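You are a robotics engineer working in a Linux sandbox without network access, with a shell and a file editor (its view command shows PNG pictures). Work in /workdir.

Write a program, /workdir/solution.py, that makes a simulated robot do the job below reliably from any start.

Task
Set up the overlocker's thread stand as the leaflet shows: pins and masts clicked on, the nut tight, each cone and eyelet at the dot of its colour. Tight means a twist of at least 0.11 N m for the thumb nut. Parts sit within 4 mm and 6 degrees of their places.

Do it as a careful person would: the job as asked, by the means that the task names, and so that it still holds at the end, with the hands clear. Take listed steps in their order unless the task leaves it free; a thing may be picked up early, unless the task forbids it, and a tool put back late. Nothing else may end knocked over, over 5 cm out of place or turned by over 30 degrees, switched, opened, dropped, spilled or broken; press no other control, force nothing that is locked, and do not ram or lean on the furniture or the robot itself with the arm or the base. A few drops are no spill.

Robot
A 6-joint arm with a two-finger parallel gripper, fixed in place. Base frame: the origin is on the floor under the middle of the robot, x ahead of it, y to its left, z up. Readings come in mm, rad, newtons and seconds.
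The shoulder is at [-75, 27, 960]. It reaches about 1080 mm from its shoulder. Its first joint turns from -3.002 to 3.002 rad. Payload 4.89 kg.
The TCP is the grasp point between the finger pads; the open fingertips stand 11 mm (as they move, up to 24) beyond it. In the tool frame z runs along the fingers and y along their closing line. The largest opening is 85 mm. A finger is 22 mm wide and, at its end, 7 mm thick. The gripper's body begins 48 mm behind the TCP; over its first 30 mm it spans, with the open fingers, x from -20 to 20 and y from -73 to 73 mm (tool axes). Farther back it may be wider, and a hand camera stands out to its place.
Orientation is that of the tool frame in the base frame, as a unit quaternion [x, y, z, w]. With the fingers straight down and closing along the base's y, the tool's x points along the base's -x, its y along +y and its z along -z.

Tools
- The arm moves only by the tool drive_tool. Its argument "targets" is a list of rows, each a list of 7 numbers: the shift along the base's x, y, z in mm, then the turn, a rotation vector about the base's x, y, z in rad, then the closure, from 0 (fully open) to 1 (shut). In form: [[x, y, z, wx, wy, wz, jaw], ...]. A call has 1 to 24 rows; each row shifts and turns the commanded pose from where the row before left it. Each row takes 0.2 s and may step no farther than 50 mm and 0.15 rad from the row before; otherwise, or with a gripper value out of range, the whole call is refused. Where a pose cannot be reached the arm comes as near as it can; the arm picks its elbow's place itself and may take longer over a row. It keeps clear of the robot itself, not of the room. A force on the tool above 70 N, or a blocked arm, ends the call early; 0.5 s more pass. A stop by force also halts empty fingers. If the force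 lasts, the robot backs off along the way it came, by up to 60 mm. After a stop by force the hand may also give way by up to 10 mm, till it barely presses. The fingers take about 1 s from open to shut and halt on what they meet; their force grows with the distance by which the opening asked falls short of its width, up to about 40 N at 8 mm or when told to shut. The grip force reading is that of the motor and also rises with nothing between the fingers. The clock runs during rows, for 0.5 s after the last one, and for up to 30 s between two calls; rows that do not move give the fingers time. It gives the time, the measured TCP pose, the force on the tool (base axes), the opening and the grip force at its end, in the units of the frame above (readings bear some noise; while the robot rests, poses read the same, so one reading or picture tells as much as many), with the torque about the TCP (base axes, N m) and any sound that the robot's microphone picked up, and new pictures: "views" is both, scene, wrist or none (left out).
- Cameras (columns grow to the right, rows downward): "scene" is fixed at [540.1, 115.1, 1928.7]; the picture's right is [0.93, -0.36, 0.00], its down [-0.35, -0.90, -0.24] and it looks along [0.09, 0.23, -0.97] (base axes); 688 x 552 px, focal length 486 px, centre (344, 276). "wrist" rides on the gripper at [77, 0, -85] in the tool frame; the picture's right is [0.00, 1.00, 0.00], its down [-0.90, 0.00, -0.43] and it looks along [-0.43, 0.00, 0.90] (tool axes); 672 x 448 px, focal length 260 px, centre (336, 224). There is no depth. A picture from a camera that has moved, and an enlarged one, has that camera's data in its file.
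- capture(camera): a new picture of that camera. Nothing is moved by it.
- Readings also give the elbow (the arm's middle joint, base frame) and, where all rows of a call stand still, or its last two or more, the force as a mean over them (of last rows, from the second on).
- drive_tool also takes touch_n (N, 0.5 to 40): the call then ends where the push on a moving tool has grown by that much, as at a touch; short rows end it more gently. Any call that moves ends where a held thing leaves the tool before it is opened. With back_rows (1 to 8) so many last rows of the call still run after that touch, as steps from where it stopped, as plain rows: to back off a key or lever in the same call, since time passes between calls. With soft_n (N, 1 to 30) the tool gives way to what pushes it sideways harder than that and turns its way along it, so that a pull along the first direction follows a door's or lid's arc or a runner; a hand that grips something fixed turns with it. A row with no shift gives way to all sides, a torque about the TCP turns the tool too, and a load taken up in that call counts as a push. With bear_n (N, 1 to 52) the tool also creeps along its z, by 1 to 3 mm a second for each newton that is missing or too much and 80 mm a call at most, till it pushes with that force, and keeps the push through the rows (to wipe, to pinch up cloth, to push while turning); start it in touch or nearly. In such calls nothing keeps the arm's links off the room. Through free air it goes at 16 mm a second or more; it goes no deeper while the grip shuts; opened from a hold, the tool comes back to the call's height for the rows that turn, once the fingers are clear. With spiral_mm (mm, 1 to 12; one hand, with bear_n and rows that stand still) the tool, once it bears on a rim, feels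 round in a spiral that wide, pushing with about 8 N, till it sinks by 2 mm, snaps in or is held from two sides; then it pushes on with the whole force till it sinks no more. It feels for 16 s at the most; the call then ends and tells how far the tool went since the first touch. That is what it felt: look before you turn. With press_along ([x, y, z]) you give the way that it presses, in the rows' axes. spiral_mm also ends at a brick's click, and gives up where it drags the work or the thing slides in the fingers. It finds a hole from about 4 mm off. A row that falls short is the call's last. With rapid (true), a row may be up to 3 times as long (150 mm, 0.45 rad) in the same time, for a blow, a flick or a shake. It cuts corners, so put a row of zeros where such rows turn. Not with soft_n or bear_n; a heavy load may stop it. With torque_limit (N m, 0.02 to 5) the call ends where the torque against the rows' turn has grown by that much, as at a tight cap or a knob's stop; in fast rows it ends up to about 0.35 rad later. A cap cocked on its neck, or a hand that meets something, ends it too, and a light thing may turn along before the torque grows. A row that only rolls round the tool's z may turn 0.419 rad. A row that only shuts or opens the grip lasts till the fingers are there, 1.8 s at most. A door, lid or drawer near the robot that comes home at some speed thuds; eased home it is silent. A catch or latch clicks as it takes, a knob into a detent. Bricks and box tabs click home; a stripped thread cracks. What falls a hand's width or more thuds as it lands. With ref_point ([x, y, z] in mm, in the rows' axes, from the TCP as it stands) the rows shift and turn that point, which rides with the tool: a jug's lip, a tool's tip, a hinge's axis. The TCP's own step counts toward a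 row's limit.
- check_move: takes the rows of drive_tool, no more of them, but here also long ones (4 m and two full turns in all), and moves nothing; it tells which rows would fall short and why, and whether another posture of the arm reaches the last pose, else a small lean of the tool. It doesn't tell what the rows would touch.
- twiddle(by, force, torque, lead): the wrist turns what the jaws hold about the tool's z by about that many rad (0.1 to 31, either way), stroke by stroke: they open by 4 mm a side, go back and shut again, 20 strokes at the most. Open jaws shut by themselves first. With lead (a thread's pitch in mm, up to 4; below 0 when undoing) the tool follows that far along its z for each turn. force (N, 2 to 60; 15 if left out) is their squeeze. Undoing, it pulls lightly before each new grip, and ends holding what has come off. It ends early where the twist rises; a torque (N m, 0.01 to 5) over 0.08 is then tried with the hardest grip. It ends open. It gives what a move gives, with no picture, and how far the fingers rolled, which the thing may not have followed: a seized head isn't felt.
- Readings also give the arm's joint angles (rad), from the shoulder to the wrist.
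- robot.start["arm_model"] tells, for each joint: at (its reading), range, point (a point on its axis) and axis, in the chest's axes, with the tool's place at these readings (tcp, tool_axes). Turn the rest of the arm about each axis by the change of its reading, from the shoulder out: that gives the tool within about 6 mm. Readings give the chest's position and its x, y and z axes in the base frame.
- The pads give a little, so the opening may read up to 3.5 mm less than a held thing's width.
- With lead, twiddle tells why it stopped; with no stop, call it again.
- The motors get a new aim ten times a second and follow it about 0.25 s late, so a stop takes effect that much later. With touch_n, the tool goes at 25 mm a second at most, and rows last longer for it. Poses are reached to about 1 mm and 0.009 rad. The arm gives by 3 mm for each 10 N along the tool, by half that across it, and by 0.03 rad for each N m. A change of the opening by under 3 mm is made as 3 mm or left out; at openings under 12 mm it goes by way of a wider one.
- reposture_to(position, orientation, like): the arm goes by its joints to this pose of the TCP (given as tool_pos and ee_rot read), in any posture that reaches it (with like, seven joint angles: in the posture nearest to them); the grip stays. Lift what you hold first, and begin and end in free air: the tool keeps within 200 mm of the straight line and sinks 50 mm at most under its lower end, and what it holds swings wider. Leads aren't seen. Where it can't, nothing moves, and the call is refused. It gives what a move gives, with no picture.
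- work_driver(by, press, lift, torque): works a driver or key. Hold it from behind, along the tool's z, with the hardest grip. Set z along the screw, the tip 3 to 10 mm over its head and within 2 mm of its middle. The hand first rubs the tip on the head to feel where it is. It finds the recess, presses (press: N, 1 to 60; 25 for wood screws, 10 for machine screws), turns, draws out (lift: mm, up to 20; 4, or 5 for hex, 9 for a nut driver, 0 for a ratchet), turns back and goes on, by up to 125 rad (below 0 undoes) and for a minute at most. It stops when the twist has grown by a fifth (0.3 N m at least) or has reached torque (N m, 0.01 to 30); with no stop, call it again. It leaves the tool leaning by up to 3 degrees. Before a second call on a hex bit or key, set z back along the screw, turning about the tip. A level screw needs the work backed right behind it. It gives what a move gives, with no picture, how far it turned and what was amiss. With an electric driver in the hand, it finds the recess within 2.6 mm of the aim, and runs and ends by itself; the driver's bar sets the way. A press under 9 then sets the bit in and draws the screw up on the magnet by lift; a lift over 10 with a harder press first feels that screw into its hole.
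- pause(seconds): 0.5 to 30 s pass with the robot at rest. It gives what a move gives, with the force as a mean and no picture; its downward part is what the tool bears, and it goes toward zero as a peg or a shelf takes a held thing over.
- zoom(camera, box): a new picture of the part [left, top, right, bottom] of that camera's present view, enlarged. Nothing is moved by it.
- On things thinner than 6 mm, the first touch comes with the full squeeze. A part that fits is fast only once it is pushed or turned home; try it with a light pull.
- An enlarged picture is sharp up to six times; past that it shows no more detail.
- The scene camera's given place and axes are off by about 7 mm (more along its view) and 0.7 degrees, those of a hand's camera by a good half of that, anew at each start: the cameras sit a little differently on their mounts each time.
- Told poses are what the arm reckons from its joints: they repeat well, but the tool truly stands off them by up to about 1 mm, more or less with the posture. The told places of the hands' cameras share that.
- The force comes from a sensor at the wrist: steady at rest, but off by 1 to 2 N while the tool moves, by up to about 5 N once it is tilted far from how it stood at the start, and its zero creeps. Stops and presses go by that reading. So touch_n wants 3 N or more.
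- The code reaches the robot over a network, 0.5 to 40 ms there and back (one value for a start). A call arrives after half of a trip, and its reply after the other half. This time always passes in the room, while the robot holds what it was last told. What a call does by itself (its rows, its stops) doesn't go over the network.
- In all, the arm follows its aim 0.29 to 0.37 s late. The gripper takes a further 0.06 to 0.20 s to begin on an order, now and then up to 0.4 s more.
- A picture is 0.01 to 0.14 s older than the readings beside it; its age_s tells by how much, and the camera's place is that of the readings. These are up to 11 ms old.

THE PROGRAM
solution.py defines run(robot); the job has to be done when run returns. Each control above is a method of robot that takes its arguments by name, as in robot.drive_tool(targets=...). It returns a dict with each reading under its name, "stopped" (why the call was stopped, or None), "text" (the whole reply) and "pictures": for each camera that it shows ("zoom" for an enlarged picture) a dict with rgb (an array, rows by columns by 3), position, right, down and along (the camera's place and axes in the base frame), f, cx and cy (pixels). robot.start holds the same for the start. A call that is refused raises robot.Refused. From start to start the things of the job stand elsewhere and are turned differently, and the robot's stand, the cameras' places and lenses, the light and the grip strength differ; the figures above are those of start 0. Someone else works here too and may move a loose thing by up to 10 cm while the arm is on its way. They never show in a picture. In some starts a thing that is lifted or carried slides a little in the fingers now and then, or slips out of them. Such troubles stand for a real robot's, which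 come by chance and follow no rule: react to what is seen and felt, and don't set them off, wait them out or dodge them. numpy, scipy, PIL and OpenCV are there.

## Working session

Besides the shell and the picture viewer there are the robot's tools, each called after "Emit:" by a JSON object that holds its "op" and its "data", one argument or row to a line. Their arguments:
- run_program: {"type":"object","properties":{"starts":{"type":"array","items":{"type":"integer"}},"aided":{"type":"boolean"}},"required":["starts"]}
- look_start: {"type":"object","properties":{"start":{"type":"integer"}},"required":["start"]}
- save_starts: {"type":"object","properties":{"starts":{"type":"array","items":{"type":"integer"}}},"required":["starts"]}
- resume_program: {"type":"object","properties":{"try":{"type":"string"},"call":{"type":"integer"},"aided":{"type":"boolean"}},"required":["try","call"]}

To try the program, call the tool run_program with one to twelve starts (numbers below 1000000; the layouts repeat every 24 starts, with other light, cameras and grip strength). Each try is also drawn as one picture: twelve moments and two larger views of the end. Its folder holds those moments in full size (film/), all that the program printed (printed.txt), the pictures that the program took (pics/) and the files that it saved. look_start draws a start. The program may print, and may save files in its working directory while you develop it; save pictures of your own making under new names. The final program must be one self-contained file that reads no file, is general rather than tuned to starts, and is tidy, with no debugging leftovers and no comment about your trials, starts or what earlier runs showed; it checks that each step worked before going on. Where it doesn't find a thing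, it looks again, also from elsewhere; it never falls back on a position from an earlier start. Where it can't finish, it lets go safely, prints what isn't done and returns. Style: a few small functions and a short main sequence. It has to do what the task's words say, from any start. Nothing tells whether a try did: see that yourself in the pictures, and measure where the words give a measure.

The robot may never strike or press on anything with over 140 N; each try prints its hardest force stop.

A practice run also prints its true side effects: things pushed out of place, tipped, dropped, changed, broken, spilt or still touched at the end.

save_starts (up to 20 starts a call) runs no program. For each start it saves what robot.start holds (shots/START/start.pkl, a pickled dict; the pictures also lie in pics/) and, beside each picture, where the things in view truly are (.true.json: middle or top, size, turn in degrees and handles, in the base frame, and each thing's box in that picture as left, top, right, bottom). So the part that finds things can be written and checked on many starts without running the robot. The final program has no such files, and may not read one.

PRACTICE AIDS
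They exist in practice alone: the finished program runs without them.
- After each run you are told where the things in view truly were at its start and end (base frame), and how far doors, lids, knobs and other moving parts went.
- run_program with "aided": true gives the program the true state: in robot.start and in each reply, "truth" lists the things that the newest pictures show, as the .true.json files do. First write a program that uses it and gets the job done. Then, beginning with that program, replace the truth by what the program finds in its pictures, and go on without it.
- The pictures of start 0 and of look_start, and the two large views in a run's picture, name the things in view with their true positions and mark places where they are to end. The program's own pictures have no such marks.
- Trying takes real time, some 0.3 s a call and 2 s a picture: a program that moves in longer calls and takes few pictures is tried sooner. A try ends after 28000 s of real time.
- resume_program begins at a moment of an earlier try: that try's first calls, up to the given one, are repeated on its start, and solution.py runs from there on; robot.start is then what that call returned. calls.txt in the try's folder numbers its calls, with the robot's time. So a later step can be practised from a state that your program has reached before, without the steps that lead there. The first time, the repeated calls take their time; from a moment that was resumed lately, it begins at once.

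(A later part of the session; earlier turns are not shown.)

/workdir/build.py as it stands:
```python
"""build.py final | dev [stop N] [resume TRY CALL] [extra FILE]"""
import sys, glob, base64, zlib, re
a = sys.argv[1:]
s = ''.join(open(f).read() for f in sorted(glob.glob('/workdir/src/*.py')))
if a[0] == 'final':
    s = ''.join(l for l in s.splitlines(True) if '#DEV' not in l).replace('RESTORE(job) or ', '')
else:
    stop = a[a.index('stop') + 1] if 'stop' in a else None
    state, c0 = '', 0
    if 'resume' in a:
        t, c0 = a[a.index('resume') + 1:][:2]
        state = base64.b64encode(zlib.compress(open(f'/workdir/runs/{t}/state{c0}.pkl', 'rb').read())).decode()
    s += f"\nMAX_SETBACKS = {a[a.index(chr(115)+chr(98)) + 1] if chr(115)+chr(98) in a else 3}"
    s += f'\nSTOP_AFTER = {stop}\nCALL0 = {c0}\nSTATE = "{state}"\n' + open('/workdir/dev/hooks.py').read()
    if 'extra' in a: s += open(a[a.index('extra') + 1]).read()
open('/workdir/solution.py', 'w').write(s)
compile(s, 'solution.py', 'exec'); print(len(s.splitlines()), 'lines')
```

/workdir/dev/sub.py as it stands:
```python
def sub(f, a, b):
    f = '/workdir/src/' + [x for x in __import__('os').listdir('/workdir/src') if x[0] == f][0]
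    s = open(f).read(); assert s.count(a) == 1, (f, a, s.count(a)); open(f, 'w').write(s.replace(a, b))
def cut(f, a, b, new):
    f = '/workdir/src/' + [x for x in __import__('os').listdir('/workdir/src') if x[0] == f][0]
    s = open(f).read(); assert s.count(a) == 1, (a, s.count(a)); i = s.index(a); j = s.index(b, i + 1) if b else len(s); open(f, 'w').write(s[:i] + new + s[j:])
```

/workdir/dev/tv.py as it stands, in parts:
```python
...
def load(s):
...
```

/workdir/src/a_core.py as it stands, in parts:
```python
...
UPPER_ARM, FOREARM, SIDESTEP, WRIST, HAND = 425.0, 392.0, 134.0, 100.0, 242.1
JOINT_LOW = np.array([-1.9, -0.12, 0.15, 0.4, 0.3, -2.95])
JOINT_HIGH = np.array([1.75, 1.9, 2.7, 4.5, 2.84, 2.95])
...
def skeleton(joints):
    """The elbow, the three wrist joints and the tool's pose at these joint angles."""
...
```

View /workdir/runs/041_start251/film.png

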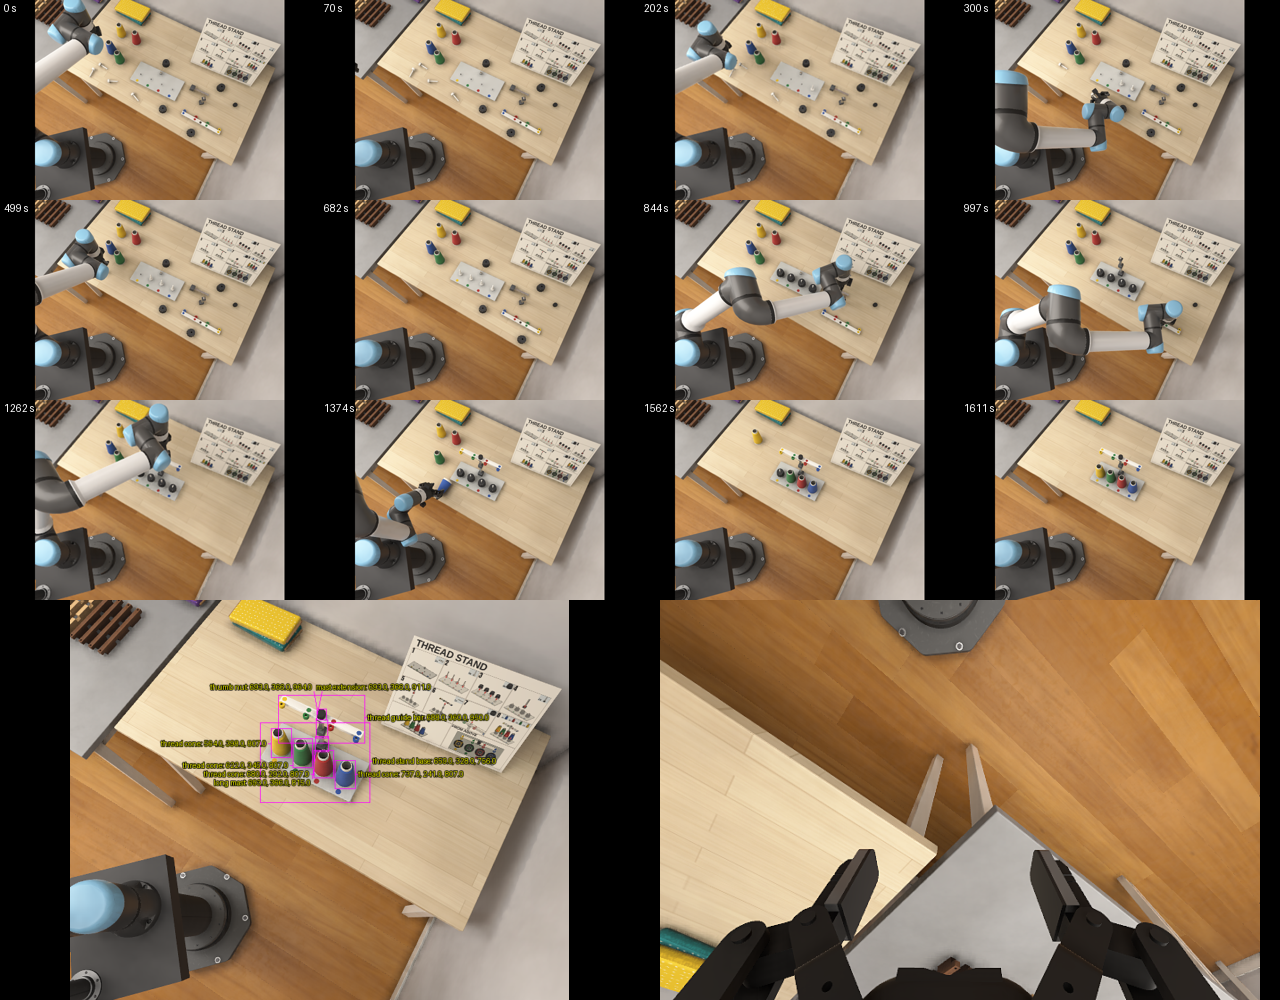

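```bash
cd /workdir && sed -n 204,222p runs/041_start249/printed.txt | cut -c1-200; echo; sed -n 106,126p runs/041_start251/printed.txt | cut -c1-200; echo; sed -n 150,164p runs/041_start251/printed.txt | cut -c1-200; echo; sed -n 1,12p runs/040_start245/printed.txt | cut -c1-330
```

```text
   confirm mast extension 0.74 [0.15 0.05] 
   base in [0.46]
@call 349 clock 763.1 real 1181 cpu 211
   examine guide bar 0.97 [813.7  380.12 746.66] moved [ 1.5 -1.5  0. ] 
   plan guide bar cost 33 w 22 askew 0.0 up 1 seat True lean 0->0 q [0.31 1.07 0.91 1.98 1.57 0.95] -> [ 0.54  0.97  0.57  1.54  1.57 -0.29]
   confirm guide bar 0.02 [1.37 1.04] 
Setback: the guide bar is not where it should be.
   last: taken
   follow guide bar 0.19 bare 1.00
   found guide bar 0.74 [765.42 329.71 746.66] 0 
@call 362 clock 787.4 real 1212 cpu 217
   examine guide bar 0.97 [765.42 325.21 746.66] moved [ 0.  -4.5  0. ] 
   plan guide bar cost 33 w 22 askew 0.0 up 1 seat True lean 0->0 q [0.26 0.91 1.23 2.14 1.57 0.91] -> [ 0.54  0.97  0.57  1.54  1.57 -0.29]
   confirm guide bar 0.96 [-0.31 -0.23] 
   grip 22.1 slip [ 0.11  0.74 -0.21] [0.   0.   0.03] force [0.3, -0.5, -0.7]
   route 16 nodes of 1777 least 4 lows [ 31  23  48  75 134 193 221 249]
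   hold 0.89 slide -1.2 386 [0. 0.]
   base 0.97 [ 0.2  -0.07  0.04]
   touch [-0.46  0.27 -0.97] [-0.2, 0.3, -0.3] [-0.04, 0.01, 0.01]

@call 184 clock 490.9 real 878 cpu 191
   examine spool pin 0.89 [346.24 473.4  774.05] moved [-1.5  0.   0. ] 
   plan spool pin cost 0 w 8 askew 0.0 up 1 seat True lean 0->0 q [ 0.78  0.47  2.    2.47  1.57 -0.09] -> [ 0.46  0.6   1.72  2.32  1.57 -0.12]
   confirm spool pin 0.86 [ 0.19 -0.12] 
   grip 7.6 slip [-0.24  0.04  0.11] [-0.    0.    0.05] force [0.0, 0.1, 0.3]
   route 9 nodes of 141 least 16 lows [30 31 33 34 35]
   hold 0.22 slide -11.0 42 [0. 0.]
Setback: the spool pin does not sit in the hand as it should.
   last: taken
   route 11 nodes of 128 least 25 lows [64 56 48 40 32 25]
   down [-0.64  1.11 25.6 ]
   look round [658.94 327.72 757.05] call 211
      sighting white [913.94 402.72 757.05] 0.20
      fit spool pin 0.52 [910.67 404.62 760.2 ]
      sighting white [953.94 362.72 765.05] 0.14
      fit spool pin 0.46 [955.97 362.61 756.16]
      sighting white [948.94 307.72 805.05] 0.14
      fit spool pin 0.47 [977.05 348.53 754.63]
      sighting white [888.94 367.72 837.05] 0.13
      fit spool pin 0.45 [901.47 379.88 804.77]
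      on seat spool pin [0.74 0.46 0.57 0.52 0.47]

   confirm spool pin 0.79 [-0.32  0.45] 
@call 256 clock 661.1 real 1100 cpu 236
   examine cone holder 0.89 [770.38 -51.48 756.9 ] moved [1.5 0.  0. ] 
   plan cone holder cost 0 w 50 askew 0.0 up 1 seat True lean 0->0 q [-0.26  0.79  1.49  2.28  1.57 -0.  ] -> [0.15 0.76 1.46 2.22 1.57 0.1 ]
   confirm cone holder 0.07 [ 3.74 -1.82] 
Setback: the cone holder is not where it should be.
   last: taken
   follow cone holder 0.30 bare 1.00
   found cone holder 0.89 [ 818.95 -104.7   756.9 ] 0 
@call 270 clock 681.7 real 1128 cpu 243
   examine cone holder 0.89 [644.71 130.55 756.9 ] moved [ 0.  -1.5  0. ] 
   plan cone holder cost 0 w 50 askew 0.0 up 1 seat True lean 0->0 q [-0.01  0.59  1.87  2.47  1.57 -0.01] -> [0.15 0.76 1.46 2.22 1.57 0.1 ]
   confirm cone holder 0.90 [-0.54 -0.03] 
   grip 50.8 slip [-0.14  0.03  0.74] [-0.11 -0.23  0.34] force [-0.5, 0.0, -0.1]
   route 7 nodes of 259 least 16 lows [ 27  47 101  93]

@call 0 clock 0.0 real 0 cpu 0
   base in [0.76 0.69 0.69 0.65]
   base in [0.83]
   camera [-1.7   0.94  0.25] [-0.15 -0.32 -0.11] base [607.47 557.93 740.15] [0.23 0.18 0.15 0.13 0.09 0.07 0.05 0.01]
Setback: the arm stopped short (out of reach).
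   last: clock: 73.7 | tool_pos: [-120.3, 393.5, 1001.4] | ee_rot: [0.722, -0.692, 0.008, -0.001] | ft_force: [-0.2, 0.7, 0.5] | ft_torque: [-0.11, -0.03, 0.03] | gripper_width: 85.3 | gripper_force: 0.1 | joint angles: [1.691, -0.122, 0.0, 2.051, 1.916, 1.581, 0.077] | elbow: [58.9, -52.0, 1381.9] | out of reach, approached 
@call 31 clock 75.9 real 136 cpu 24
   base in [0.8  0.68 0.68 0.65]
   camera [-1.95  1.44  0.13] [-0.1  -0.22 -0.38] base [607.49 557.98 740.44] [0.28 0.2  0.15 0.12 0.07 0.06 0.05 0.01]
   base in [0.79]
   look round [601.33 597.8  740.15] call 65
   found blue cone 0.91 [279.61 793.31 795.19] 0 
```

```bash
cd /workdir && sed -n 270,326p runs/041_start259/printed.txt | cut -c1-200; sed -n 305,345p runs/041_start251/printed.txt | cut -c1-200
```

```text
   confirm green cone 0.94 [-0.7  -0.11] 
@call 499 clock 1081.7 real 1816 cpu 247
   examine yellow cone 0.88 [1005.33 -237.18  795.  ] moved [ 1.5 -1.5  0. ] 
   plan yellow cone cost 18 w 48 askew 0.0 up 1 seat True lean 25->25 q [-0.4   1.17  0.69  2.29  1.51 -0.12] -> [-1.07  0.47  1.75  1.83  1.35 -2.65]
   confirm yellow cone 0.88 [-0.66  0.26] 
   grip 48.4 slip [ 0.72 -0.19  0.26] [-0.07 -0.04 -0.08] force [2.6, 0.1, 0.0]
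   route 22 nodes of 1303 least 23 lows [44 46 49 55 63 39 47 55 64 76 88]
   ! 509 drive_tool stopped in row 17: the held thing left the tool; the commanded pose is now the measured one None
Setback: the arm stopped short (stopped in row 17: the held thing left the tool; the commanded pose is now the measured one).
   last: clock: 1106.3 | tool_pos: [638.9, -423.3, 891.1] | ee_rot: [-0.519, 0.845, 0.097, 0.082] | ft_force: [1.8, -1.8, -0.8] | ft_torque: [0.25, 0.27, 0.16] | gripper_width: 10.8 | gripper_force: 1
   found yellow cone 0.80 [ 637.75 -478.57  766.59] 97 
@call 517 clock 1116.2 real 1863 cpu 257
   examine yellow cone 0.92 [ 637.75 -481.57  766.59] moved [ 0. -3.  0.] 
   plan yellow cone cost 282 w 48 askew 0.0 up 1 seat False lean 47->50 q [-1.16  0.92  1.37  2.    0.8   1.17] -> [-1.14  0.71  1.74  2.54  0.7  -1.45]
   confirm yellow cone 0.90 [-0.49 -0.13] 
   grip 48.4 slip [0.55 0.22 0.38] [ 0.14 -0.06 -0.04] force [4.5, -3.5, -0.8]
   route 10 nodes of 101 least 24 lows [19 19 41 40 56]
   ! 527 drive_tool stopped in row 8: the held thing left the tool; the commanded pose is now the measured one None
Setback: the arm stopped short (stopped in row 8: the held thing left the tool; the commanded pose is now the measured one).
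   last: clock: 1144.4 | tool_pos: [610.2, -500.2, 803.8] | ee_rot: [0.786, 0.476, 0.393, -0.035] | ft_force: [4.5, -3.0, -1.3] | ft_torque: [0.34, 0.42, 0.6] | gripper_width: 22.0 | gripper_force: 1.
   look round [ 543.63 -266.94  756.25] call 541
   base in []
      sighting yellow [ 653.63 -441.94  812.25] 0.12
      fit yellow cone 0.46 [ 676.83 -411.8   809.3 ]
      sighting yellow [ 663.63 -461.94  772.25] 0.12
      fit yellow cone 0.52 [ 688.24 -429.22  774.85]
      sighting yellow [ 633.63 -421.94  868.25] 0.12
      fit yellow cone 0.41 [ 625.76 -405.41  872.42]
      sighting yellow [ 648.63 -496.94  748.25] 0.11
      fit yellow cone 0.52 [ 688.75 -428.03  775.02]
      on seat blue cone [0.89 0.83 0.81 0.87]
      on seat red cone [0.84 0.88 0.86 0.94 0.83]
      on seat green cone [0.88 0.85 0.94 0.91 0.86]
      on seat thumb nut [0.87 0.93 0.93]
      on seat cone holder []
   found yellow cone 0.80 [ 653.78 -471.1   766.59] 97 
@call 548 clock 1213.9 real 2005 cpu 302
   look round [ 653.78 -471.1   766.59] call 559
   base in []
      sighting yellow [ 653.78 -471.1   772.25] 0.56
      fit yellow cone 0.83 [ 686.28 -429.64  773.57]
   sought yellow cone 0.83 [ 653.2  -472.75  766.89] slant 97 
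   settled [ 653.2  -472.75  766.59] slant 97 astray False seat False 
      on seat blue cone [0.92 0.89 0.94]
      on seat red cone [0.81 0.88 0.86]
      on seat green cone [0.9  0.9  0.86]
      on seat thumb nut []
      on seat cone holder []
   examine yellow cone 0.89 [ 653.2  -472.75  766.59] moved [0. 0. 0.] 
   plan yellow cone cost 288 w 48 askew 0.0 up 1 seat False lean 37->60 q [-1.08  0.95  1.2   1.86  0.99 -2.07] -> [-1.12  0.96  1.08  1.27  0.77  0.63]
   confirm yellow cone 0.89 [0.06 0.13] 
   grip 47.1 slip [-0.4  -0.46  0.08] [-0.3   0.13  0.16] force [3.3, -2.6, -0.9]
   route 11 nodes of 166 least 16 lows [20 19 15 39 45 39]
   ! 569 drive_tool stopped in row 24: the held thing left the tool; the commanded pose is now the measured one None
Setback: the arm stopped short (stopped in row 24: the held thing left the tool; the commanded pose is now the measured one).
   last: clock: 1280.2 | tool_pos: [624.0, -479.0, 816.5] | ee_rot: [0.125, 0.912, 0.355, 0.162] | ft_force: [4.4, -4.6, -2.1] | ft_torque: [0.59, 0.34, 0.73] | gripper_width: 4.7 | gripper_force: 0.4
   look round [ 543.63 -266.94  756.25] call 583
   base in [0.5]
@call 563 clock 1263.6 real 2166 cpu 327
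   examine blue cone 0.96 [411.59 625.72 795.8 ] moved [3. 0. 0.] 
   plan blue cone cost 11 w 48 askew 0.0 up 1 seat True lean 20->20 q [ 0.85  0.62  1.74  2.7   1.5  -0.19] -> [ 0.1   0.6   1.72  2.63  1.41 -0.46]
   confirm blue cone 0.93 [0.42 0.4 ] 
   grip 47.2 slip [-0.06 -0.08  0.19] [0.07 0.07 0.23] force [0.2, -0.1, -0.7]
   route 21 nodes of 1839 least 20 lows [ 43  43  53  63  41  50  60  69  46  55 127]
   ! 573 drive_tool stopped in row 14: the held thing left the tool; the commanded pose is now the measured one None
Setback: the arm stopped short (stopped in row 14: the held thing left the tool; the commanded pose is now the measured one).
   last: clock: 1295.7 | tool_pos: [517.2, 304.9, 887.4] | ee_rot: [-0.367, 0.914, 0.066, 0.157] | ft_force: [0.7, 0.3, -0.7] | ft_torque: [0.02, 0.07, -0.02] | gripper_width: 6.4 | gripper_force: 1.4
   look round [657.8  329.05 757.05] call 585
   base in []
      sighting blue [467.8  329.05 805.05] 0.39
      fit blue cone 0.70 [474.55 364.7  777.21]
      sighting blue [432.8  329.05 773.05] 0.35
      fit blue cone 0.70 [474.33 365.48 775.89]
      sighting blue [497.8  329.05 845.05] 0.30
      fit blue cone 0.70 [473.32 365.13 776.68]
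      sighting blue [392.8  324.05 749.05] 0.29
      fit blue cone 0.70 [474.69 364.97 777.25]
   sought blue cone 0.70 [435.14 327.3  770.54] slant 97 
   settled [435.14 327.3  767.39] slant 97 astray False seat False 
      on seat thumb nut [0.88 0.69]
      on seat cone holder [0.93 0.92]
      on seat cone holder [0.93]
      on seat cone holder [0.93]
      on seat cone holder [0.92]
@call 592 clock 1358.3 real 2300 cpu 387
   examine blue cone 0.88 [433.64 328.8  767.39] moved [-1.5  1.5  0. ] 
   plan blue cone cost 307 w 48 askew 0.0 up 1 seat False lean 42->55 q [ 0.23  0.78  2.65  4.08  1.23 -0.41] -> [ 0.97  1.23  0.45  0.73  1.63 -0.04]
   confirm blue cone 0.89 [-0.07 -0.13] 
   grip 47.2 slip [ 0.23  0.12 -0.44] [-0.06 -0.    0.18] force [1.0, 0.4, -2.1]
   route 26 nodes of 585 least 19 lows [19 35 18 43 47 30 24 29 45 40 43 55 43]
   down [ 0.22 -0.36  0.08]
@call 606 clock 1397.5 real 2342 cpu 396
   examine blue cone 0.96 [325.6  598.22 795.8 ] moved [-1.5 -1.5  0. ] 
   plan blue cone cost 11 w 48 askew 0.0 up 1 seat True lean 20->20 q [ 0.93  0.51  1.93  2.79  1.53 -0.11] -> [ 0.1   0.6   1.72  2.63  1.41 -0.46]
   confirm blue cone 0.92 [0.4  0.48] 
   grip 47.6 slip [-0.09 -0.1   0.29] [0.34 0.1  0.16] force [0.5, -0.1, -0.5]
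   route 20 nodes of 1896 least 22 lows [42 51 59 36 45 54 63 40 49 91]
   hold 0.94 slide -0.7 201 [0. 0.]
```

```bash
cd /workdir && sed -n 26,34p runs/040_start245/calls.txt | cut -c1-600; grep -l "out of reach" runs/0[34]*/printed.txt | while read f; do echo $f; grep -A1 "out of reach)" $f | cut -c1-330; done
```

```text
26 63.5 s drive_tool
27 63.5 s capture
28 72.8 s drive_tool
29 73.7 s drive_tool
30 75.0 s drive_tool
31 75.9 s drive_tool
32 77.0 s drive_tool
33 79.8 s drive_tool
34 79.8 s capture
runs/040_start245/printed.txt
Setback: the arm stopped short (out of reach).
   last: clock: 73.7 | tool_pos: [-120.3, 393.5, 1001.4] | ee_rot: [0.722, -0.692, 0.008, -0.001] | ft_force: [-0.2, 0.7, 0.5] | ft_torque: [-0.11, -0.03, 0.03] | gripper_width: 85.3 | gripper_force: 0.1 | joint angles: [1.691, -0.122, 0.0, 2.051, 1.916, 1.581, 0.077] | elbow: [58.9, -52.0, 1381.9] | out of reach, approached 
```

```bash
cd /workdir && python3 - <<'E'
import pickle,glob,numpy as np
for f in sorted(glob.glob('shots/*/start.pkl'))[:24:4]:
    s=pickle.load(open(f,'rb')); m=s['arm_model']
    js=m['joints'] if 'joints' in m else m
    try: print(f,[j['range'] for j in js], s['chest position'])
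    except Exception as e: print(m); break
E
python3 - <<'E'
import sys; sys.path.insert(0,'/workdir')
exec(open('/workdir/src/a_core.py').read())
np.set_printoptions(precision=3,suppress=True)
for q in ([1.691,-0.122,2.051,1.916,1.581,0.077],[1.7,-0.08,2.03,1.95,np.pi/2,0],[1.75,-0.08,2.03,1.95,np.pi/2,0]):
    print(skeleton(np.array(q))[-1][:3,3])
E
```

```text
{'at': [1.37724, 0.15202, 0.0, 1.82195, 1.97344, 1.5708, 1.37741], 'range': [[-2.96706, 2.96706], [-1.65806, 1.95477], [0.0, 0.0], [0.03491, 2.86234], [-1.15192, 4.76475], [-2.96706, 2.96706], [-3.05433, 3.05433]], 'point': [[60.0, 0.0, 0.0], [-75.4, 26.6, 0.0], [-75.4, 26.6, 0.0], [65.5, 64.5, 420.1], [134.9, 418.3, 266.3], [10.3, 442.8, 266.3], [29.5, 540.9, 166.3]], 'axis': [[0.0, 0.0, 1.0], [-0.9813, 0.1924, 0.0], [0.0, 0.0, 0.0], [-0.9813, 0.1924, 0.0], [0.9813, -0.1924, 0.0], [-0.1924, -0.9813, 0.0005], [-0.0001, -0.0005, -1.0]], 'slides': [False, False, False, False, False, False, False], 'tcp': [29.5, 540.8, 24.2], 'tool_axes': [[-1.0, 0.0001, 0.0001], [0.0001, 1.0, -0.0005], [-0.0001, -0.0005, -1.0]]}
[-120.014  393.495 1001.042]
[-128.31   409.338  996.43 ]
[-148.534  399.414  996.43 ]
```

```bash
cd /workdir && python3 - <<'E'
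exec(open('dev/sub.py').read())
sub('a','JOINT_LOW = np.array([-1.9, -0.12, 0.15, 0.4, 0.3, -2.95])','JOINT_LOW = np.array([-1.9, -0.1, 0.15, 0.4, 0.3, -2.95])')
E
free -g; python3 build.py dev sb 25
```

```text
               total        used        free      shared  buff/cache   available
Mem:               3           0           3           0           0           3
Swap:              0           0           0
2283 lines
```

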